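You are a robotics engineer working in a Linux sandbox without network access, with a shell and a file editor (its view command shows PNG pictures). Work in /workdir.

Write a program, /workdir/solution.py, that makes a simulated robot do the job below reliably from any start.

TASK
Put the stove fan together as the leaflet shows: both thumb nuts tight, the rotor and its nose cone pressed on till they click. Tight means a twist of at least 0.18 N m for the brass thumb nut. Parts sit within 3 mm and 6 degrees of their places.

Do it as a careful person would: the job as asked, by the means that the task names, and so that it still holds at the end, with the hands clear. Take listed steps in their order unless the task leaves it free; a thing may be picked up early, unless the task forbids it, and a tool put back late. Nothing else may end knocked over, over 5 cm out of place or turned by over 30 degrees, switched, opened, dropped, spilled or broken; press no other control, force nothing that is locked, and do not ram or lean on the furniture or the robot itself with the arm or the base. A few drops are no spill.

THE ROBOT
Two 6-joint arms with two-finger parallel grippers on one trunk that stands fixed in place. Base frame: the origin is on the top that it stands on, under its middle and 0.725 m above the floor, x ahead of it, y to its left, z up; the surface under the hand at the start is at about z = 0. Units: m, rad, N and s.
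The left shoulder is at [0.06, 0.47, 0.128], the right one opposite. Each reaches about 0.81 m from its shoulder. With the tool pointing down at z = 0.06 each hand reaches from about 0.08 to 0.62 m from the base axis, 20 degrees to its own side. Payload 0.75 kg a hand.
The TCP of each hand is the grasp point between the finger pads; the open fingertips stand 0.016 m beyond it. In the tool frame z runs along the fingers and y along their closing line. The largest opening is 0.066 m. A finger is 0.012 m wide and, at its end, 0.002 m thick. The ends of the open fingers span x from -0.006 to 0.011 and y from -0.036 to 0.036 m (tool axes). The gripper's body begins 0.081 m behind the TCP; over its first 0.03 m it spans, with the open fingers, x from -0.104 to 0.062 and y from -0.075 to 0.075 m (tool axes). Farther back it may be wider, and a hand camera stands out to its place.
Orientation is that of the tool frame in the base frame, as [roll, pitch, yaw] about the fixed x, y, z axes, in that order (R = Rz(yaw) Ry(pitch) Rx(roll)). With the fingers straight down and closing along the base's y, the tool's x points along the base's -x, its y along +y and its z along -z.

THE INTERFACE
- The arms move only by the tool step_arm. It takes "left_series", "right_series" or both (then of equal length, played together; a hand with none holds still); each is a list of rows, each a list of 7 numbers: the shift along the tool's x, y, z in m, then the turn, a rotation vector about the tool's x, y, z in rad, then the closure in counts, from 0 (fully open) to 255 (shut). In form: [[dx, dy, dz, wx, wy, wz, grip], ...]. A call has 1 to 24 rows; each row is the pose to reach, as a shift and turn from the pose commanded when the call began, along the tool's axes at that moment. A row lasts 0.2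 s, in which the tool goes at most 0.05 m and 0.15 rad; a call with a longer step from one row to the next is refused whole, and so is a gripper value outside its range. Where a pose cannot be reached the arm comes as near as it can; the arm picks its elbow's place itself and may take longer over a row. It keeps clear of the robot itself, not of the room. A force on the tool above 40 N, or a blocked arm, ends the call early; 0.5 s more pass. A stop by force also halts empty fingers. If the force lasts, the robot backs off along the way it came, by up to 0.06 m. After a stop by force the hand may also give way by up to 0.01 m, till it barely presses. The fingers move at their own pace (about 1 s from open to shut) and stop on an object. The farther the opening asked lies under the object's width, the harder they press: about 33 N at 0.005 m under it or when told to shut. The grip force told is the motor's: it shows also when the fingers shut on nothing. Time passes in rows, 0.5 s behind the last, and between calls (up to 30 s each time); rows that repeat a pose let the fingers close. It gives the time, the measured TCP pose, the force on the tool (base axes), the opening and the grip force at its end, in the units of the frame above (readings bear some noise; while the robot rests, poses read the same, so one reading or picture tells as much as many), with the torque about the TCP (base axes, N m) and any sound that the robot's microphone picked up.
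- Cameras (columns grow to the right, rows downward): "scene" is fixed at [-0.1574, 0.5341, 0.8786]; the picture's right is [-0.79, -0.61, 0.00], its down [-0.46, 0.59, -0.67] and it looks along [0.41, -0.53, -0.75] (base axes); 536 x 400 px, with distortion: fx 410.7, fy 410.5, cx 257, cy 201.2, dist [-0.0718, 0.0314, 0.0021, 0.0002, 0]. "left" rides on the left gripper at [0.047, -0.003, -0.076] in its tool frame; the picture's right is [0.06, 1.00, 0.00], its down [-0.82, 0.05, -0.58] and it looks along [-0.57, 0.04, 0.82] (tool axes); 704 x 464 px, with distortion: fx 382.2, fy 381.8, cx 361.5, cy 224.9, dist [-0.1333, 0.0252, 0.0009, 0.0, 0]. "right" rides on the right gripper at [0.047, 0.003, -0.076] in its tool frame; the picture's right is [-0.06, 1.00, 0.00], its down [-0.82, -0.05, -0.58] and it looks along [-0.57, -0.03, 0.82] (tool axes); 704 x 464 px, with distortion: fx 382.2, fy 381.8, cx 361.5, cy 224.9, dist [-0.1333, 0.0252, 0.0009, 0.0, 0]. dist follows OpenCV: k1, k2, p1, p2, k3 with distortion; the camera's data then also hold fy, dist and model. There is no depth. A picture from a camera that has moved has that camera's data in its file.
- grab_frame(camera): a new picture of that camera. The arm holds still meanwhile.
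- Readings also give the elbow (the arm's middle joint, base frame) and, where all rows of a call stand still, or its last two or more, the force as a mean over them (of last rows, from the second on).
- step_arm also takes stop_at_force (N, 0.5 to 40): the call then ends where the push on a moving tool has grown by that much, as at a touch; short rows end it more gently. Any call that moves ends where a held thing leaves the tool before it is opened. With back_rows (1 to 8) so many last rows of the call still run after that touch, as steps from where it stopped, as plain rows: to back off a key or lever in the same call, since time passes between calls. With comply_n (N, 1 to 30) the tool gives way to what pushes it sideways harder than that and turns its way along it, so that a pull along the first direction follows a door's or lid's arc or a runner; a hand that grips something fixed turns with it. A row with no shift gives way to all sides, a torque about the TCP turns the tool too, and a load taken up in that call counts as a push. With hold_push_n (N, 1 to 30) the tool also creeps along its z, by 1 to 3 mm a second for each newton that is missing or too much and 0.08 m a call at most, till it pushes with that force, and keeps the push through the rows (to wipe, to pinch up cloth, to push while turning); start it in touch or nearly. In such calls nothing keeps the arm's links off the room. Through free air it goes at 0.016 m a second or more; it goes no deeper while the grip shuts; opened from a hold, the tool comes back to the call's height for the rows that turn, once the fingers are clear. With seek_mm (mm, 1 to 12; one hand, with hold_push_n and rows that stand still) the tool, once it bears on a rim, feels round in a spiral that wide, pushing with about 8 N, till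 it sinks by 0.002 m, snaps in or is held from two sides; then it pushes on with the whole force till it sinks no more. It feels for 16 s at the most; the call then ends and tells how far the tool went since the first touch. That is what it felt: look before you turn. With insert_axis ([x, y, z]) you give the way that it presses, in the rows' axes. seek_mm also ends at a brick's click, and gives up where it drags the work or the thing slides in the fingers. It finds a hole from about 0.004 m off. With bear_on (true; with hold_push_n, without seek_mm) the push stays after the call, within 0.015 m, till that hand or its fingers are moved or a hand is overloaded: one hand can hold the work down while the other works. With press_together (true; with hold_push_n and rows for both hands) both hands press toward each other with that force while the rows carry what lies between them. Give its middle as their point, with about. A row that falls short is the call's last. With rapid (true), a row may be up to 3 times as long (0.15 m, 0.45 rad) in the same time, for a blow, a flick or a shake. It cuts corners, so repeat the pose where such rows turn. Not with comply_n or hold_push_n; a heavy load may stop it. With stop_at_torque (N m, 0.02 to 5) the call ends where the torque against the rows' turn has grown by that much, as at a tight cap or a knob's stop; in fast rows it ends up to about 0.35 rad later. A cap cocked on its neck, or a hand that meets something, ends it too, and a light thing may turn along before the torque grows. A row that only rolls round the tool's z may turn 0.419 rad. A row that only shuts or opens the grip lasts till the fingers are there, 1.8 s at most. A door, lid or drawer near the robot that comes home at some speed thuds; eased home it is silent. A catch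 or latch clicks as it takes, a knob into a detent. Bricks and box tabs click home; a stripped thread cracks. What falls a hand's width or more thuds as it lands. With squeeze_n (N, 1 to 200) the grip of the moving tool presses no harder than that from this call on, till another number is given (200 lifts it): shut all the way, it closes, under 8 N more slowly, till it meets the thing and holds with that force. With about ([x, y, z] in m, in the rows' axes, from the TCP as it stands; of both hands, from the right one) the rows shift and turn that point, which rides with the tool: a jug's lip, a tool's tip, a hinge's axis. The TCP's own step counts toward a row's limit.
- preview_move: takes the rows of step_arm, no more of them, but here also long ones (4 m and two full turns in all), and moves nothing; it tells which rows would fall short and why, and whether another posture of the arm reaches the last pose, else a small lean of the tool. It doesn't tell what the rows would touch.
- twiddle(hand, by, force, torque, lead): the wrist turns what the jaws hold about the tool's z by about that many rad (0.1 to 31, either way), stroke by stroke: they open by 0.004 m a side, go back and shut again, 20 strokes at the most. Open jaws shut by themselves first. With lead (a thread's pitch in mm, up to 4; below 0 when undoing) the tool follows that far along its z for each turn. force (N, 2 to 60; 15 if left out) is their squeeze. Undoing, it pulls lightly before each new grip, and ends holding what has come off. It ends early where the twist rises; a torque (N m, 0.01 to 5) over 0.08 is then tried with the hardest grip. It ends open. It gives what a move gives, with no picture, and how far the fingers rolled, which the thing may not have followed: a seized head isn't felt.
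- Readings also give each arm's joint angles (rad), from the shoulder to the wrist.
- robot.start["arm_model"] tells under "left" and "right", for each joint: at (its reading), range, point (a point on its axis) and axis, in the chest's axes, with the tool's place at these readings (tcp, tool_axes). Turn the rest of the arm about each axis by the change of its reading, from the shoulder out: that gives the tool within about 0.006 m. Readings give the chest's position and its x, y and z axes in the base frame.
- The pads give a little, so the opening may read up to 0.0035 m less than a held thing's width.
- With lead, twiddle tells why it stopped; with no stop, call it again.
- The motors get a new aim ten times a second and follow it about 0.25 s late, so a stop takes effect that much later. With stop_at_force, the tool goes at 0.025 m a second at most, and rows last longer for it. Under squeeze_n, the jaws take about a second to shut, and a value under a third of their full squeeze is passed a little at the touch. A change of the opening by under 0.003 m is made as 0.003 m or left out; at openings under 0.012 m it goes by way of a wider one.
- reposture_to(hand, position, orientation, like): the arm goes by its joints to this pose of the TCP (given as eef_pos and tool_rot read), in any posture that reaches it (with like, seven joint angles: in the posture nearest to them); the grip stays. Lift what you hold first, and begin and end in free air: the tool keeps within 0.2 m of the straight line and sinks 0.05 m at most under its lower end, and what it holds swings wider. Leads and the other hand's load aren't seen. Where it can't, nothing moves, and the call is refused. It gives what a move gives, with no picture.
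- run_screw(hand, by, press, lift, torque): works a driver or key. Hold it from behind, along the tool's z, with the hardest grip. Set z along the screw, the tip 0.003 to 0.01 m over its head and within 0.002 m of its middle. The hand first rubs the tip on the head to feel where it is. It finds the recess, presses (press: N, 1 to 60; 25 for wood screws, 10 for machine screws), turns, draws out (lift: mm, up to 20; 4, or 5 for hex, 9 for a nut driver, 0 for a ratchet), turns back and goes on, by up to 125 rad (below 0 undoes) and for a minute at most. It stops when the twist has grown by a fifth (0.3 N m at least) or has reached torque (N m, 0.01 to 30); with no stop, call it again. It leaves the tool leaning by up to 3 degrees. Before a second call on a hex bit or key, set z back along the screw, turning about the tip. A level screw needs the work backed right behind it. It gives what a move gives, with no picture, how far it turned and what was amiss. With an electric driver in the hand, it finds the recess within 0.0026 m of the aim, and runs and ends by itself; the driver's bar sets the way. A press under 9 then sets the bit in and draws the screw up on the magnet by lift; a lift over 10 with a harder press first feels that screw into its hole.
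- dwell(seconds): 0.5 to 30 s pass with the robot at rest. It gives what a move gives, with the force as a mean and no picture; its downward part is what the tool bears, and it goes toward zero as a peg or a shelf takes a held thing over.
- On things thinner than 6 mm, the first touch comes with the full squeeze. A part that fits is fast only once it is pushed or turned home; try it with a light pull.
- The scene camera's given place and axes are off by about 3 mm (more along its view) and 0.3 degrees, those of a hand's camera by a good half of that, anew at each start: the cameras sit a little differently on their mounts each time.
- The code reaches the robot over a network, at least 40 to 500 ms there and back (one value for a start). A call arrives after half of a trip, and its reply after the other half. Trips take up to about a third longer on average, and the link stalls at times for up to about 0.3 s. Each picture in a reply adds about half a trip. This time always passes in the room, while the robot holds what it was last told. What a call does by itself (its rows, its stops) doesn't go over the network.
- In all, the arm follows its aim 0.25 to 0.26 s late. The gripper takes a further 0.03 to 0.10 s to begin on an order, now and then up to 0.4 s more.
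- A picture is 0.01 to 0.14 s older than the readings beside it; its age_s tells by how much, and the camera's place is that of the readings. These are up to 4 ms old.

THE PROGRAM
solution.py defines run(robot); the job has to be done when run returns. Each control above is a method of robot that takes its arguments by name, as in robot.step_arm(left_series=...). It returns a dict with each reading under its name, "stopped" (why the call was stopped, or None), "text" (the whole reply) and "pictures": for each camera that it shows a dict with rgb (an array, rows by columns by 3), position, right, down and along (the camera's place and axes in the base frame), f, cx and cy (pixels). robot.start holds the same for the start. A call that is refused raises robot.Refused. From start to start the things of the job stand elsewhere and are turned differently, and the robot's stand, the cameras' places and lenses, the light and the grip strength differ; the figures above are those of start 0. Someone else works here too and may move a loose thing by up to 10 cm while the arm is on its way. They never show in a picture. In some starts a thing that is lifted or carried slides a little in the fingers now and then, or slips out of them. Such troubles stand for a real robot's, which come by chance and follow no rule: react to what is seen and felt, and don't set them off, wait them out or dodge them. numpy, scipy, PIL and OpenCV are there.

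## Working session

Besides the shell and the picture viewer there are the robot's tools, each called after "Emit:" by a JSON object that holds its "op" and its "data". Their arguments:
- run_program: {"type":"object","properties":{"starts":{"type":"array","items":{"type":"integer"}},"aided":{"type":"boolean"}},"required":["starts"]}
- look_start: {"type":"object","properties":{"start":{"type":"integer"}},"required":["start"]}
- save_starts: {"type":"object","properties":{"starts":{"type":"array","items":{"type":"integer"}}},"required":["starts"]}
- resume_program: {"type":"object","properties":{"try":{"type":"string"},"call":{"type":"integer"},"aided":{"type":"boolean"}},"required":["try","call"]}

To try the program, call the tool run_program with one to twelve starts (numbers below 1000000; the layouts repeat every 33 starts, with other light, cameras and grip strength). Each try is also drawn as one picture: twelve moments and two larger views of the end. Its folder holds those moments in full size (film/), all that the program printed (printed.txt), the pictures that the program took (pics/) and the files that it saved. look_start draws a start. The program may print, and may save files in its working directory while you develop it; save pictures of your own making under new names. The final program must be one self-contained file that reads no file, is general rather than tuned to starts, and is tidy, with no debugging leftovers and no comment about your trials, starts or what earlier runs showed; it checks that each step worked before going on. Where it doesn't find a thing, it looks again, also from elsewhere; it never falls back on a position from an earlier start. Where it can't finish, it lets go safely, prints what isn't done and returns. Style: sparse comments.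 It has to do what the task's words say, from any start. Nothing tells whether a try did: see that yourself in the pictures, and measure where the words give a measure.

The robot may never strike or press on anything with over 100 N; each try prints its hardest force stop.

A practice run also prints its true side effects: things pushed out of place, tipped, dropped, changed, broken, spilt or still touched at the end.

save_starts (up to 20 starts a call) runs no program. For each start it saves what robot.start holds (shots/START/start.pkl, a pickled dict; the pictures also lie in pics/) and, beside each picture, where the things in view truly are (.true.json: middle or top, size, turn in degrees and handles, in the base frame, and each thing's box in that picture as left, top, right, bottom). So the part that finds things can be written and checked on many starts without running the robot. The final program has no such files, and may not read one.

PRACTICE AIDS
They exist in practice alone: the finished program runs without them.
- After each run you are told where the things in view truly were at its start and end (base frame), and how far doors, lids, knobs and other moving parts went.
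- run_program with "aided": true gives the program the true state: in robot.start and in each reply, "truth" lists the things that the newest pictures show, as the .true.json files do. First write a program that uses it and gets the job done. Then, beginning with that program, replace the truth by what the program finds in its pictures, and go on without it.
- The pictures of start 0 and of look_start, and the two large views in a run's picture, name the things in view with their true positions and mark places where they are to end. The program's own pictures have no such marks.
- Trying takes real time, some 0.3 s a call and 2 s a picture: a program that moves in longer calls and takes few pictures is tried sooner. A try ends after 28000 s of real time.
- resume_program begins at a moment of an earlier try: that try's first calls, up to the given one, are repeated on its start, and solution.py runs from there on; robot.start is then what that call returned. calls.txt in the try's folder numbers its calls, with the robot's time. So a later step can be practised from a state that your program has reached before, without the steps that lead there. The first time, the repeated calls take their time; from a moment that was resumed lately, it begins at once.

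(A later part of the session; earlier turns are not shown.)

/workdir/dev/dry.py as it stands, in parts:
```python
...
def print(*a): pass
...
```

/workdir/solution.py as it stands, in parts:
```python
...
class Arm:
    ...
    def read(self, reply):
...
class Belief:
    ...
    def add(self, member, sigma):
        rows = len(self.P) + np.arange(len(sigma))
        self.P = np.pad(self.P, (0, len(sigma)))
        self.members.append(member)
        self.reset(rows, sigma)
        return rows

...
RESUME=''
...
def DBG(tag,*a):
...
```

```bash
cd /workdir/src; cat c_view.py e_scene.py
```

```text
# ---------------------------------------------------------------- pictures

class View:
    """One picture. All poses given to it are in the camera's frame."""

    def __init__(self, picture):
        self.f = np.array([picture['f'], picture.get('fy', picture['f'])])
        self.c = np.array([picture['cx'], picture['cy']])
        self.k = np.array(picture.get('dist', np.zeros(5)), float)
        self.pixels = cv2.GaussianBlur(np.uint16(picture['rgb']) * 257, (0, 0), 0.6)
        self.free = np.ones(self.pixels.shape[:2], bool)
        self.maps = self.cues = None
        DBG('view', self, picture)

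    @property
    def image(self):
        return self.pixels / WHITE

    def mask_fingers(self, tool, width):
        covered = np.zeros(self.free.shape, np.uint8)
        h, w = covered.shape
        for side in (-1, 1):
            corners = apply(tool, (FINGER + [0, width / 2, 0]) * [1, side, 1])
            line = self.project(np.vstack([np.linspace(a, b, 6) for a, b in zip(corners, corners[1:])]))
            edge = w / 2 + np.sign(line[-1, 0] - line[0, 0]) * 3 * w
            line = np.vstack([line, [[edge, line[-1, 1]], [edge, 3 * h], [line[0, 0], 3 * h]]])
            cv2.fillPoly(covered, [np.rint(line).astype(np.int32)], 1)
        self.free = cv2.dilate(covered, cv2.getStructuringElement(cv2.MORPH_ELLIPSE, (13, 13))) == 0

    def project(self, P):
        n = P[..., :2] / np.maximum(P[..., 2:], 1e-3)
        n = n * np.minimum(1, 2.0 / (norm(n)[..., None] + 1e-9))
        x, y, k = n[..., 0], n[..., 1], self.k
        r = x * x + y * y
        g = 1 + r * (k[0] + r * (k[1] + r * k[4]))
        return np.stack([x * g + 2 * k[2] * x * y + k[3] * (r + 2 * x * x),
                         y * g + k[2] * (r + 2 * y * y) + 2 * k[3] * x * y], -1) * self.f + self.c

    def rays(self, uv):
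        uv = np.array(uv, float).reshape(-1, 2)
        P = np.c_[(uv - self.c) / self.f, np.ones(len(uv))]
        for _ in range(12):
            P[:, :2] += (uv - self.project(P)) / self.f
        return unit(P)

    def sees(self, uv):
        h, w = self.free.shape
        u, v = np.rint(uv[..., 0]).astype(int), np.rint(uv[..., 1]).astype(int)
        return (u > 1) & (u < w - 2) & (v > 1) & (v < h - 2) & self.free[np.clip(v, 0, h - 1), np.clip(u, 0, w - 1)]

    def outline(self, shape, T, blockers=()):
        """The model's edge points in sight: points, pixels, normals, weights, and the share not hidden."""
        k = shape.visible(inv(T)[:3, 3])
        P = apply(T, shape.P[k])
        uv = self.project(P)
        along = self.project(P + 1e-4 * shape.D[k] @ T[:3, :3].T) - uv
        weight = shape.weight[k] * np.minimum(norm(along) * P[:, 2] / 1e-4 / self.f[0], 1)
        ok = self.sees(uv) & (P[:, 2] > 0.02)
        for other, To in blockers:
            if ok.any():
                back = inv(To)
                ok[ok] = ~other.hides(apply(back, P[ok]), back[:3, 3])
        along = unit(along[ok])
        return shape.P[k[ok]], uv[ok], np.c_[-along[:, 1], along[:, 0]], weight[ok], weight[ok].sum() / (weight.sum() + 1e-9)

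    def edges(self, uv, normals, reach):
        """Offset and strength of the likeliest picture edge along each normal."""
        d = np.arange(-reach - 1.5, reach + 1.6, 0.5)
        line = uv[:, None] + d[:, None] * normals[:, None]
        profile = 0
        for side in (-1.3, 0, 1.3):
            g = (line + side * normals[:, None, ::-1] * [1, -1]).astype(np.float32)
            profile = profile + cv2.remap(self.pixels, g[..., 0], g[..., 1], cv2.INTER_LINEAR,
                                          borderMode=cv2.BORDER_REPLICATE) / WHITE / 3
        slope = np.sqrt(((profile[:, 2:] - profile[:, :-2]) ** 2).mean(2))
        a, b, c, d = slope[:, :-2], slope[:, 1:-1], slope[:, 2:], d[2:-2]
        e = b / (profile[:, 2:-2].mean(2) + 0.15)
        strength = ((b >= a) & (b > c) & self.sees(line[:, 2:-2])) * e * e / (e * e + 0.025 ** 2) * (1 + np.minimum(e, 0.3))
        best = np.arange(len(uv)), (strength * np.exp(-0.5 * (d / (0.7 * reach)) ** 2)).argmax(1)
        a, b, c = a[best], b[best], c[best]
        return d[best[1]] + 0.25 * np.clip((a - c) / np.minimum(a - 2 * b + c, -1e-9), -1, 1), np.minimum(strength[best], 1)

    def fit(self, shape, T, prior, spread, reaches, blockers=()):
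        """Refines T under the given prior. Returns the pose, the edges' information and a score from 0 to 1."""
        stiffness = np.linalg.inv(spread)
        for reach in reaches:
            P, uv, normals, weight, _ = self.outline(shape, T, blockers)
            if weight.sum() < 6:
                return T, np.zeros((6, 6)), 0.0
            d, strength = self.edges(uv, normals, reach)
            seen = apply(T, P)
            J = np.stack([((self.project(seen + 1e-6 * e) - uv) * normals).sum(1) / 1e-6 for e in T[:3, :3].T], 1)
            J = np.c_[J, np.cross(P, J)]
            off, x = untwist(inv(prior) @ T), np.zeros(6)
            for _ in range(4):
                w = weight * strength / (1 + ((d - J @ x) / max(0.25 * reach, 0.7)) ** 2) ** 2
                info = J.T @ (J * w[:, None])
                x = np.linalg.solve(info + stiffness, J.T @ (w * d) - stiffness @ off)
            T = T @ twist(x)
        return T, info, (weight * strength * np.exp(-0.5 * (d - J @ x) ** 2)).sum() / weight.sum()

    def edge_maps(self):
        """Blurred edge strength for twelve edge directions."""
        if self.maps is None:
            image = cv2.GaussianBlur(np.log(self.image + 0.15), (0, 0), 0.7)
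            gx, gy = cv2.Sobel(image, -1, 1, 0) / 8, cv2.Sobel(image, -1, 0, 1) / 8
            a, b = (gx * gx - gy * gy).mean(2), 2 * (gx * gy).mean(2)
            e, angle = np.hypot(a, b), 0.5 * np.arctan2(b, a)
            e = e / (e + 0.02 ** 2) * self.free
            maps = np.stack([cv2.GaussianBlur(cv2.dilate(np.float32(e * np.cos(angle - k * PI / 12) ** 16), None), (0, 0), 1.2)
                             for k in range(12)])
            self.maps = np.rint(100 * (maps - 0.7 * maps.mean(0))).astype(np.int8)
        return self.maps

    def slide(self, shape, T, reach, blockers=(), count=120):
        """Slides the model's outline over the picture. Returns the best score and the pose there."""
        _, uv, normals, weight, share = self.outline(shape, T, blockers)
        if weight.sum() < 6:
            return 0.0, T
        pick = np.searchsorted(np.cumsum(weight), (np.arange(count) + 0.5) / count * weight.sum())
        direction = np.rint(np.arctan2(normals[pick, 1], normals[pick, 0]) * 12 / PI).astype(int) % 12
        reach, maps = min(int(reach), FAR), self.edge_maps()
        size = 2 * reach + 1
        votes = np.zeros((size, size), np.int16)
        for (x, y), k in zip(np.rint(uv[pick]).astype(int) - reach, direction):
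            window = maps[k, max(y, 0):y + size, max(x, 0):x + size]
            votes[max(-y, 0):, max(-x, 0):][:window.shape[0], :window.shape[1]] += window
        y, x = np.unravel_index(votes.argmax(), votes.shape)
        middle = uv[pick].mean(0)
        a, b = self.rays([middle, middle + [x - reach, y - reach]])
        return votes.max() / count / 100, pose(rot(np.cross(a, b))) @ T

    def locate(self, shape, T, spread, reach, blockers=()):
        """Fits a shape that may lie up to `reach` pixels from T. Returns the pose and the score."""
        starts = T, self.slide(shape, T, reach, blockers)[1]
        return max((self.fit(shape, start, T, spread, (8, 6, 4, 3, 2, 2), blockers)[::2] for start in starts), key=lambda f: f[1])

    def cue(self, colour):
        """How much each pixel looks like a part of this colour, with the table's grey taken as neutral."""
        if not self.cues:
            log = np.log(self.image + 0.04)
            light = log.mean(2)
            table = np.median(log[self.free & (light >= np.percentile(light[self.free], 55))], axis=0)
            r, g, b = np.moveaxis(log - table, 2, 0)
            fine = abs(cv2.GaussianBlur(light, (0, 0), 1) - cv2.GaussianBlur(light, (0, 0), 3))
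            levels = {'dark': (-0.6 - (r + g + b) / 3) / 0.4, 'red': (r - g - 0.45) / 0.3, 'grey': (fine - 0.012) / 0.04,
                      'shiny': (cv2.morphologyEx(light, cv2.MORPH_TOPHAT, np.ones((17, 17))) - 0.12) / 0.15,
                      'holed': (cv2.morphologyEx(light, cv2.MORPH_BLACKHAT, np.ones((13, 13))) - 0.3) / 0.3,
                      'yellow': np.minimum((r - b - 0.25) / 0.3, (0.5 - r + g) / 0.15)}
            self.cues = {name: cv2.pyrDown(np.uint8(255 * np.clip(level, 0, 1))) for name, level in levels.items()}
        return cv2.pyrUp(self.cues[colour])

    def uncovered(self, others):
        """The pixels that neither the fingers nor these shapes cover."""
        covered = np.zeros(self.free.shape, np.uint8)
        for shape, T in others:
            for skin in shape.skins:
                P = apply(T, skin)
                if (P[:, 2] > 0.02).any():
                    cv2.fillConvexPoly(covered, cv2.convexHull(np.rint(self.project(P[P[:, 2] > 0.02])).astype(np.int32)), 1)
        return self.free & (cv2.dilate(covered, np.ones((9, 9))) == 0)


# ---------------------------------------------------------------- finding things

NEEDED = {'stand': 1, 'rotor': 1, 'tile': 1, 'leaflet': 1, 'sink': 1, 'motor': 1, 'strap': 1, 'nut': 2, 'spacer': 2, 'cone': 1}
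# kind: colour, radius of its patch of colour, turns that look alike (0: all)
LOOKS = {'stand': ('dark', 0.05, 2), 'rotor': ('red', 0.07, 3), 'tile on rest': ('yellow', 0.04, 2), 'tile': ('grey', 0.025, 4),
         'leaflet': (None, 0.025, 1), 'sink': ('grey', 0.05, 2), 'motor': ('yellow', 0.018, 1), 'strap': ('dark', 0.03, 2),
         'nut': ('yellow', 0.013, 0), 'spacer': ('holed', 0.009, 0), 'cone': ('shiny', 0.012, 0)}
LOOKS.update({kind: (*LOOKS[kind.split()[0]][:2], int(tip < PI)) for kind, (_, tip, _) in FALLEN.items()})
LOOKS['spacer on its side'] = 'shiny', 0.009, 2
CELL = 0.003
ON_TABLE = np.array([0.03, 0.03, 1e-4, 1e-3, 1e-3, 0.15])
PLAY = np.array([0.5, 0.5, 0.1, 1, 1, 12]) * 1e-3  # of a part in its seat


class Scene:
    """The arms and the things on the table, as learnt from pictures."""

    def __init__(self, robot):
        self.belief = Belief()
        self.stand = None
        self.strictness = 1.0  # sinks with each search in vain
        self.chance = np.random.default_rng(0)
        self.left, self.right = self.arms = [Arm(robot, name, self.belief) for name in ('left', 'right')]

    @property
    def things(self):
        return [t for t in self.belief.members if isinstance(t, Thing) and t.present]

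    @property
    def fan(self):
        return [self.stand] + [t for t in self.things if t.mounted]

    def all(self, kind):
        return [t for t in self.things if t.kind == kind]

    def loose(self, kind):
        return [t for t in self.all(kind) if not t.mounted]

    def other(self, arm):
        return self.left if arm is self.right else self.right

    def blockers(self, arm, shape, T, skip=()):
        """Whatever may stand between the arm's camera and a shape at T before it."""
        other = self.other(arm)
        solids = [(t.shape, t.T) for t in self.things if t not in skip] + [(FIXTURES, np.eye(4))]
        solids += [(a.held.shape, a.tool() @ a.hold) for a in self.arms if a.held and a.held not in skip]
        if other.tool()[2, 3] < 0.245:
            solids.append((finger_shape(round(other.width / MM)), other.tool()))
        sight = apply(arm.eye(), apply(T, shape.middle) * np.linspace(0, 1, 30)[:, None])
        return [(s, inv(arm.eye()) @ P) for s, P in solids if s.distance(apply(inv(P), sight)).min() < shape.size]

    def sight(self, view, thing, least=0.33, riders=()):
        """Fits a thing, with what rides on it, in a picture and learns from a good fit. Returns the score and the share in sight."""
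        T, H, spread = self.belief.expect(view.arm, thing)
        shape, middle = thing.shape, apply(T, thing.shape.middle)
        if middle[2] < 0.03 or norm(middle) > 0.6 + shape.size:
            return 0.0, 0.0
        if riders:
            shape = Assembly([(t.shape, inv(thing.T) @ t.T) for t in [thing, *riders]])
            spread = spread + np.diag(4 * thing.roughness) ** 2
        blockers = self.blockers(view.arm, shape, T, [thing, *riders])
        weight, share = view.outline(shape, T, blockers)[3:]
        if share < 0.25 and weight.sum() < 60:
            return 0.0, 0.0
        scale = view.f[0] / middle[2]
        across = np.eye(3) - np.outer(unit(middle), unit(middle))
        blur = scale * np.sqrt(np.linalg.eigvalsh(across @ T[:3, :3] @ spread[:3, :3] @ T[:3, :3].T @ across)[-1])
        swing = scale * shape.size * np.sqrt(np.trace(spread[3:, 3:]))
        start = view.slide(shape, T, 3 * blur + 2, blockers)[1] if blur > 1.2 else T
        wide = min(max(swing, 0.1 * blur, 3), 9)
        found, info, score = view.fit(shape, start, T, spread, np.geomspace(wide, 2, 3 + int(wide > 3) * 3), blockers)
        offset = untwist(inv(T) @ found)
        if offset @ np.linalg.solve(spread, offset) > 40:
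            score /= 2
        elif score > least:
            self.belief.update(H, spread, offset, info)
        return score, share

    def sight_fan(self, view):
        """Fits the fan as a whole. Where it fits poorly, it may have been turned. Returns the score."""
        fan = self.fan
        score = self.sight(view, self.stand, 0.5, fan[1:])[0]
        if score > 0.5:
            return score
        before, tries = self.belief.save(), []
        for angle in [None, *np.arange(-0.9, 0.91, 0.1)]:
            if angle is not None:
                move = self.stand.T @ turn(2, angle) @ inv(self.stand.T)
                for thing in fan:
                    thing.T = move @ thing.T
                self.belief.shake(fan, ON_TABLE * [0.4, 0.4, 0, 0, 0, 0.3])
            score = self.sight(view, self.stand, 0.33, fan[1:])[0]
            tries.append((score + 0.1 * (angle is None), score, self.belief.save()))
            self.belief.restore(before)
        _, score, best = max(tries, key=lambda t: t[0])
        DBG('refind', tries[0][1], score)
        if score > 0.33:
            self.belief.restore(best)
        return score

    def study(self, view, *first):
        """Fits the fan as a whole, the given things, then the others nearby. Returns the given things' scores."""
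        eye, scores = view.arm.eye()[:3, 3], {}
        near = [t for t in self.things if t.kind != 'leaflet' and norm(t.T[:3, 3] - eye) < 0.4]
        if self.stand in near and self.fan[1:]:
            scores[self.stand] = self.sight_fan(view) if self.stand in first else self.sight(view, self.stand, 0.5, self.fan[1:])[0]
        for thing in [*first] + [t for t in near if t not in first]:
            scores.setdefault(thing, self.sight(view, thing, 0.33 if thing in first else 0.5)[0])
        DBG('study', self, view, scores)
        return [scores[thing] for thing in first]

    def review(self, views, thing):
        """Sights the thing in stored pictures. Returns its mean score, in which few sightings count for little."""
        results = []
        for view in views:
            view.arm.recall(view, self.belief)
            results.append(self.sight(view, thing) + (min(1, 0.4 / norm(view.arm.eye()[:3, 3] - thing.T[:3, 3])) ** 2,))
        score, share, near = np.array(results).T
        return (score * share * near).sum() / ((share * near).sum() + 0.25)

    def patches(self, kind, views):
        """Vacant places on the table where the pictures agree on a patch of this kind's colour, and how likely each is."""
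        colour, radius, _ = LOOKS[kind]
        x, y = np.meshgrid(np.arange(-0.03, 0.66, CELL), np.arange(-0.6, 0.54, CELL), indexing='ij')
        grid = np.stack([x, y, np.full(x.shape, min(SHAPES[kind].middle[2], 0.04))], -1)
        total, weights = np.zeros((2,) + x.shape)
        for view in views:
            view.arm.recall(view, self.belief)
            back = inv(view.arm.eye())
            P = apply(back, grid)
            uv = view.project(P).astype(np.float32)
            bare = view.uncovered([(t.shape, back @ t.T) for t in self.things] + [(FIXTURES, back)])
            cue, bare = (cv2.remap(a, uv[..., 0], uv[..., 1], cv2.INTER_NEAREST) for a in (view.cue(colour), np.uint8(bare)))
            weight = bare * (P[..., 2] > 0.05) * np.clip((0.65 - norm(P)) / 0.25, 0, 1)
            total, weights = total + weight * cue / 255, weights + weight
        mean = total / (weights + 0.3)
        away = norm(np.stack(np.mgrid[-40:41, -40:41], -1)) * CELL
        around = 1.0 * (abs(away - 1.3 * SHAPES[kind].radius - 0.012) < 0.009)
        clutter = cv2.filter2D(mean, -1, around / around.sum())
        response = cv2.GaussianBlur(mean, (0, 0), 0.5 * radius / CELL) - (3 if radius < 0.02 else 1) * clutter
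        peaks = (response >= cv2.dilate(response, np.ones((int(2 * radius / CELL) | 1,) * 2))) & (response > 0.015)
        peaks &= (abs(x - 0.315) < 0.315) & (abs(y + 0.03) < 0.54)
        ranked = sorted(zip(response[peaks], grid[peaks] * [1, 1, 0]), key=lambda p: -p[0])
        ranked = [(worth, spot) for worth, spot in ranked if self.vacant(spot)]
        return [(spot, np.sqrt(worth / ranked[0][0])) for worth, spot in ranked]

    def vacant(self, spot):
        shapes = [(t.shape, t.T) for t in self.things if t.kind != 'rest'] + [(FIXTURES, np.eye(4))]
        return all(shape.distance(apply(inv(T), spot[None] + 0.007 * UP))[0] > 0.004 for shape, T in shapes)

    def best_views(self, kind, T, views):
        """The pictures that show such a thing at T, best first."""
        rated = []
        for view in views:
            view.arm.recall(view, self.belief)
            seen = inv(view.arm.eye()) @ T
            share = view.outline(SHAPES[kind], seen, self.blockers(view.arm, SHAPES[kind], seen))[4]
            rated.append((share ** 2 / norm(seen[:3, 3]), view))
        return [view for worth, view in sorted(rated, key=lambda r: -r[0]) if worth > 0.1]

    def guesses(self, kind, views, spot):
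        """Poses at which the pictures may show a thing of this kind, likeliest first, with their worth and picture."""
        shape, (_, radius, alike) = SHAPES[kind], LOOKS[kind]
        if kind == 'leaflet':
            spots = [((x, y, 0), 1) for x in (0.51, 0.55, 0.59) for y in np.arange(-0.36, 0.37, 0.04)]
            turns = np.radians([-93, -87])
        else:
            spots = self.patches(kind, views)[:4 if radius > 0.015 else 7] if spot is None else [(spot, 1)]
            turns = np.arange(0, 2 * PI / alike - 0.01, PI / (18 if radius > 0.015 else 9)) if alike else [0.0]
        candidates, distinct = [], []
        for spot, worth in spots:
            for view in self.best_views(kind, shift(*spot) @ turn(2, turns[0]), views)[:2]:
                view.arm.recall(view, self.belief)
                eye = view.arm.eye()
                back = inv(eye)
                reach = 3 + 0.8 * radius * view.f[0] / norm(spot - eye[:3, 3])
                slid = sorted((view.slide(shape, back @ shift(*spot) @ turn(2, a), reach) for a in turns), key=lambda s: -s[0])
                for score, T in slid[:3 if alike == 1 and kind != 'leaflet' else 1]:
                    ray = apply(eye @ T, shape.middle) - eye[:3, 3]
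                    T = upright(eye @ T)
                    T[:3, 3] += eye[:3, 3] + ray * (shape.middle[2] - eye[2, 3]) / ray[2] - apply(T, shape.middle)
                    candidates.append((worth * score * view.outline(shape, back @ T)[4] ** 0.5, T, worth, view))
        for _, T, worth, view in sorted(candidates, key=lambda c: -c[0]):
            if all(norm(T[:2, 3] - U[:2, 3]) > 0.008 or abs(wrap(alike * (yaw(T) - yaw(U)))) > 0.3 for U, *_ in distinct):
                distinct.append((T, worth, view))
        return distinct[:5]

    def discover(self, views, name, may_lie=False, spot=None):
        """Adds the likeliest thing of this name that the pictures show, anywhere or near a spot, and returns it."""
        best, least = (0, None, None), self.strictness * {'cone': 0.33, 'nut': 0.5, 'spacer': 0.5}.get(name, 0.4)
        for kind in [name] + [way for way in FALLEN if may_lie and way.startswith(name)]:
            guesses, before = self.guesses(kind, views, spot), self.belief.save()
            for T, worth, view in guesses:
                thing = Thing(kind, T, ON_TABLE * [1, 1, 1, 1, 1, 1 if LOOKS[kind][2] else 0.01], self.belief)
                view.arm.recall(view, self.belief)
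                self.belief.update(*self.belief.expect(view.arm, thing)[1:], np.zeros(6), np.diag([1, 1, 0, 0, 0, 0]) / 0.003 ** 2)
                order = sorted(views, key=lambda v: (v.arm is not view.arm, abs(views.index(v) - views.index(view))))
                score = self.review(order, thing)
                DBG('cand', kind, thing.T, score, worth)
                after = self.belief.save()
                self.belief.restore(before)
                if score > least and worth * score > best[0] and self.vacant(thing.T[:3, 3]):
                    best = worth * score, thing, after
        if best[1]:
            self.belief.restore(best[2])
        return best[1]

    def find_dial(self, stand, views):
        """Turns the stand's frame so that the bright dial is on its -y side. Returns how sure that is."""
        sums = []
        for side in (-1, 1):
            face = np.c_[ring(6, 0, n=8)[:, 0], np.full(8, side * 21.9), ring(6, 0, n=8)[:, 1] + 26] * MM
            column, ratios = face * [2, 17.6 / 21.9, 1] + 0.052 * UP, []
            for view in views:
                view.arm.recall(view, self.belief)
                T = inv(view.arm.eye()) @ stand.T
                eye = inv(T)[:3, 3]
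                uv = view.project(apply(T, np.vstack([face, column])))
                hidden = any(s.hides(apply(inv(P) @ T, face), inv(P)[:3, 3]).any()
                             for s, P in self.blockers(view.arm, stand.shape, T))
                if side * unit(eye - face[0])[1] > 0.3 and view.sees(uv).all() and not hidden:
                    light = view.image[np.rint(uv[:, 1]).astype(int), np.rint(uv[:, 0]).astype(int)].mean(1) + 0.03
                    ratios.append(np.log(np.median(light[:8]) / np.median(light[8:])))
            sums.append(np.sum(np.minimum(ratios, 1) - 0.4))
        DBG('dial', np.array(sums) / 1e3)
        if sums[1] > sums[0]:
            stand.T = stand.T @ turn(2, PI)
            self.belief.P[stand.rows[[0, 1, 3, 4]]] *= -1
            self.belief.P[:, stand.rows[[0, 1, 3, 4]]] *= -1
        return abs(sums[0] - sums[1])

    def find_stand(self, views):
        stand = self.discover(views, 'stand')
        if stand and self.find_dial(stand, views) < 0.4:
            stand.present = False
        elif stand:
            for rider in [t for t in self.belief.members if isinstance(t, Thing) and t.mounted]:
                rider.T, rider.present = stand.T @ inv(self.stand.T) @ rider.T, True
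                self.belief.tie(rider, stand, PLAY)
            self.stand = stand
            return stand

    def find_tile(self, views):
        """Looks for the tile on its wooden rest, then on the table."""
        rests = self.all('rest')
        for rest in rests:
            rest.present = False
        found = self.discover(views, 'tile on rest')
        if found:
            found.kind, found.shape = 'rest', SHAPES['rest']
            tile = Thing('tile', found.T @ shift(z=0.014), np.zeros(6), self.belief)
            self.belief.tie(tile, found, ON_TABLE * [0.03, 0.03, 1, 1, 1, 0.15])
            score = self.review(views, tile)
            DBG('tile on rest', score)
            if score > 0.4:
                return tile
            tile.present = False
        for rest in rests:
            rest.present = not found
        return self.discover(views, 'tile')

    def find(self, kind, views, may_lie=False, spot=None):
        """Adds a thing of this kind from the pictures, and returns it."""
        if kind in ('stand', 'tile'):
            thing = self.find_stand(views) if kind == 'stand' else self.find_tile(views)
        else:
            thing = self.discover(views, kind, may_lie, spot)
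        for arm in self.arms:
            arm.read(arm.reply)
        return thing

    def missing(self):
        known = Counter(t.kind.split()[0] for t in self.things + [arm.held for arm in self.arms if arm.held])
        return list((Counter(NEEDED) - known).elements())

    def forget(self, thing):
        """Notes that a thing has to be looked for."""
        for t in self.fan if thing is self.stand else [thing]:
            t.present = False
        thing.mounted = False
```

```bash
cd /workdir/src; cat > final.sh <<'EOF'
cd /workdir/src; cat [a-g]_*.py | grep -v '^ *DBG(' > ../solution.py; python3 /workdir/dev/lint.py /workdir/solution.py
EOF
cat > /workdir/dev/lint.py <<'EOF'
import ast,sys,re,builtins,collections
src=open(sys.argv[1]).read(); tree=ast.parse(src)
words=collections.Counter(re.findall(r'[A-Za-z_]\w*',src))
top=set(dir(builtins))
for n in tree.body:
    if isinstance(n,(ast.FunctionDef,ast.ClassDef)): top.add(n.name)
    elif isinstance(n,(ast.Import,ast.ImportFrom)): top|={a.asname or a.name for a in n.names}
    else: top|={x.id for x in ast.walk(n) if isinstance(x,ast.Name) and isinstance(x.ctx,ast.Store)}
for name in top-set(dir(builtins)):
    if words[name]<2 and name!='run': print('unused global',name)
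loads={n.attr for n in ast.walk(tree) if isinstance(n,ast.Attribute) and isinstance(n.ctx,ast.Load)}
for n in ast.walk(tree):
    if isinstance(n,ast.Attribute) and isinstance(n.ctx,ast.Store) and n.attr not in loads: print('attr never read',n.attr,n.lineno)
    if isinstance(n,ast.ClassDef):
        for f in n.body:
            if isinstance(f,ast.FunctionDef) and f.name not in loads and not f.name.startswith('__'): print('unused method',f.name)
funcs=[f for n in tree.body for f in ([n] if isinstance(n,ast.FunctionDef) else n.body if isinstance(n,ast.ClassDef) else []) if isinstance(f,ast.FunctionDef)]
for f in funcs:
    st={x.id for x in ast.walk(f) if isinstance(x,ast.Name) and isinstance(x.ctx,ast.Store)}|{x.arg for x in ast.walk(f) if isinstance(x,ast.arg)}|{x.name for x in ast.walk(f) if isinstance(x,(ast.FunctionDef,ast.ExceptHandler)) and x is not f and x.name}
    ld={x.id for x in ast.walk(f) if isinstance(x,ast.Name) and isinstance(x.ctx,ast.Load)}
    for v in st-ld-{'_','self'}: print('unused local',f.name,v)
    for v in ld-st-top: print('UNDEFINED',f.name,v)
L=src.split('\n')
print(len(L),'lines; longest',max(map(len,L)),'; over 130:',[i+1 for i,l in enumerate(L) if len(l)>130])
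print([ (i+1,l.strip()[:60]) for i,l in enumerate(L) if re.search(r'DBG|truth|pickle|open\(|imwrite|RESUME|\bos\.',l)])
EOF
sh final.sh; grep -n '#' ../solution.py | cut -c1-170; grep -n "print(" ../solution.py
```

```text
attr never read twist 1897
unused local slide share
2111 lines; longest 141 ; over 130: [763, 840, 958, 1010, 1099, 1210, 1399, 1529, 1537, 1656, 1708, 1720, 1864, 1877, 1947, 2109]
[]
21:FAR = 90  # widest search for an outline, in pixels
36:# ---------------------------------------------------------------- geometry
120:# ---------------------------------------------------------------- models (mm, origin at the bottom centre)
284:# How a fallen part may lie: its turn about its own axis, then its turn about y, and the height of its core.
294:KEEP_OUT = Shape([lathe([(116, 0), (116, 90)], 60) + [0, s * 470, 0] for s in (-1, 1)], step=500)  # round the arms' feet
298:# ---------------------------------------------------------------- pictures
460:# ---------------------------------------------------------------- arms
465:SOFT = np.array([0, 3.0, 1.7, 3.0, 3.3, 0]) * 1e-3  # rad per N m of gravity
467:STICK = np.array([2, 7, 7, 3, 4, 2]) * 1e-3  # half the friction band
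469:GAINS = np.array([135, 220, 340, 42, 115, 10.4])  # N m per rad
473:ARM_ERRORS = np.r_[15, 15, 20, 40, 40, 50,  # joint offsets
474:                   6, 6, 5, 6, 6, 1,  # base
475:                   1.3, 1.3, 1.5, 3, 3, 3,  # camera
476:                   0.1, 1.5, 2, 3, 5, 0.1,  # sag under gravity
477:                   [0.5] * 6] * 1e-3  # encoder rounding
541:    shyness = 0.0  # more room that it leaves round its foot
817:# ---------------------------------------------------------------- what is known
892:    place, facing = None, 0.0  # where on the fan it goes
893:    run_down, twist = False, 0.0  # of a nut
906:# ---------------------------------------------------------------- finding things
909:# kind: colour, radius of its patch of colour, turns that look alike (0: all)
917:PLAY = np.array([0.5, 0.5, 0.1, 1, 1, 12]) * 1e-3  # of a part in its seat
926:        self.strictness = 1.0  # sinks with each search in vain
1183:# ---------------------------------------------------------------- moving and handling
1185:# Lookouts of an arm: distance and bearing from its shoulder, pitch and roll of the hand, height.
1191:# kind: height of the fingertips on it, its width there, turns of the hand (None: any), mass, room for the fingers on the fan
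1199:LEEWAY = np.array([0.08, 0.08, 0.16, 1.1, 0.08, 0.08])  # kept from the joints' limits in plans
1200:ASLANT, STEEPEST = (0.25, -0.25, 0.45, -0.45), (0.65, -0.92)  # leans of the hand over the table
1207:    whim = 0.0  # how freely the hands choose among ways to grip
1600:# ---------------------------------------------------------------- the job
1604:# kind: height of its seat on the stand, height at which it must find its way in, turns that fit,
1605:# height at which it hovers, height below which it is in
1612:POCKETS = {'tile': 0.02, 'motor': 0.013}  # half the length of each
1613:TIGHT = 0.32  # at the wrist's motor, whose own friction takes about 0.05 N m of it
1614:AXLES = {'rotor': 0.0144, 'cone': 0.0074}  # length of the pin that each goes on
1616:UNSURE = np.array([1, 1, 1.5, 40, 40, 20]) * 1e-3  # of a part that has just been let go
1617:ROCKING = np.array([1, 2, 1, 20, 3, 10]) * 1e-3  # of the fan between the hands
1619:LEAD = 0.001 / (2 * PI)  # of the studs' thread, per rad
1621:SLACK = 0.0013  # left under a nut that is run down
1622:FLATS = PI / 4  # of a thumb nut
1715:        middle = 0.0005 * arm.tool()[:2, 0] * (kind == 'motor')  # a held motor seems to lie nearer the camera than it does
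1881:            if abs(arm.width - width) > 0.0005:  # the nut prises the jaws apart
2086:                print(f'Trouble while {name}: {trouble}')
2100:                    print(f'Trouble while taking the {arm.name} hand away: {trouble}')
2110:    print('Not done: ' + ', '.join(left) if left else 'The stove fan is put together.')
```

```bash
cd /workdir; ls runs/035_start61 | grep -v -e '^ck' | head -20; sed -n '1147,1152p;1219,1223p' runs/035_start61/calls.txt | cut -c1-260; for n in 763 840 958 1010 1099 1210 1399 1529 1537 1656 1708 1720 1864 1877 1947 2109; do sed -n ${n}p solution.py; done; cat dev/ed.py; du -sh runs
```

```text
calls.txt
dbg
film
film.png
lag.txt
log.txt
pics
printed.txt
solution.py
survey62.pkl
survey649.pkl
survey660.pkl
survey717.pkl
survey729.pkl
1147 2073.5 s step_arm
1148 2074.7 s step_arm
1149 2076.0 s step_arm
1150 2077.4 s step_arm
1151 2078.8 s step_arm
1152 2080.5 s step_arm
1219 2230.8 s step_arm
1220 2232.6 s step_arm
1221 2234.5 s step_arm
1222 2237.1 s step_arm
1223 2237.4 s grab_frame
        """Lowers a point of the tool by the shoulder alone. Past the free way it pushes with about `push` N. Returns what is left."""
        return self.P.copy(), [(member, {k: v for k, v in vars(member).items() if k in ('T', 'error')}) for member in self.members]
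        """Fits a thing, with what rides on it, in a picture and learns from a good fit. Returns the score and the share in sight."""
            scores[self.stand] = self.sight_fan(view) if self.stand in first else self.sight(view, self.stand, 0.5, self.fan[1:])[0]
                self.belief.update(*self.belief.expect(view.arm, thing)[1:], np.zeros(6), np.diag([1, 1, 0, 0, 0, 0]) / 0.003 ** 2)
        """The smallest gap round the arm at each posture. Where things are to be touched, the fingers may reach them and the table."""
                (0, 0.06), (0.03, 0.015), (0.1, 0.25, 0.4, 0.6), (0.3, 0, 0.6, -0.3, 0.9), (0, 0.8, -0.8, 1.5, -1.5), (0.17, 0.2)):
            if way and (not suits or all(suits(shift(x, y) @ T @ turn(2, 1500 * x * y)) for x, y in product((-0.007, 0.007), repeat=2))):
            found = self.find_spot(thing, [way for arm in self.arms for way in self.options(thing, None, [arm], leans)[:3]], suits)
        return self.site is not None and (self.fan[1:] or norm(untwist(inv(self.site) @ self.stand.T) / ON_TABLE * [1, 1, 0, 0, 0, 1]) < 0.7)
        self.post_witness(arm, self.seat(kind, 0, 0)[:3, 3] + ((SEATS[kind][3] - SEATS[kind][0]) / 2 + 0.01) * UP, [arm.q, q] + rolled)
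            arm.settle(shift(*aside) @ self.seat(kind, x, a, mouth) @ inv(arm.hold), arm.hold[:3, 3], 0.0003 if snug else 0.0006, 0.012)
            snug = arm.roll(np.clip((nut.T[2, 3] - SEATS['nut'][0] - SLACK) / LEAD, 0.1, STROKE - start), 0.3, stop_at_torque=0.12)
            arm.roll(0.025 if len(borne) < 4 or borne[-1] >= torque else np.interp(borne[-1], [0.1, 0.15, 0.3], [0.3, 0.15, 0.06]), 0.06)
        """Holds the part before its axle while the left hand rocks the fan into it. Returns the left hand's pose at the upright fan."""
    left += [f'pressing the {part.kind} till it clicks' for part in job.things if part.kind in AXLES and part.mounted and not part.clicked]
def sub(f,a,b,n=1):
    f='/workdir/src/'+f; s=open(f).read(); assert a in s,(f,a); open(f,'w').write(s.replace(a,b,n))
def cut(f,a,b,new):
    f='/workdir/src/'+f; s=open(f).read(); i=s.index(a); j=s.index(b,i+1) if b else len(s); open(f,'w').write(s[:i]+new+s[j:])
13G	runs
```

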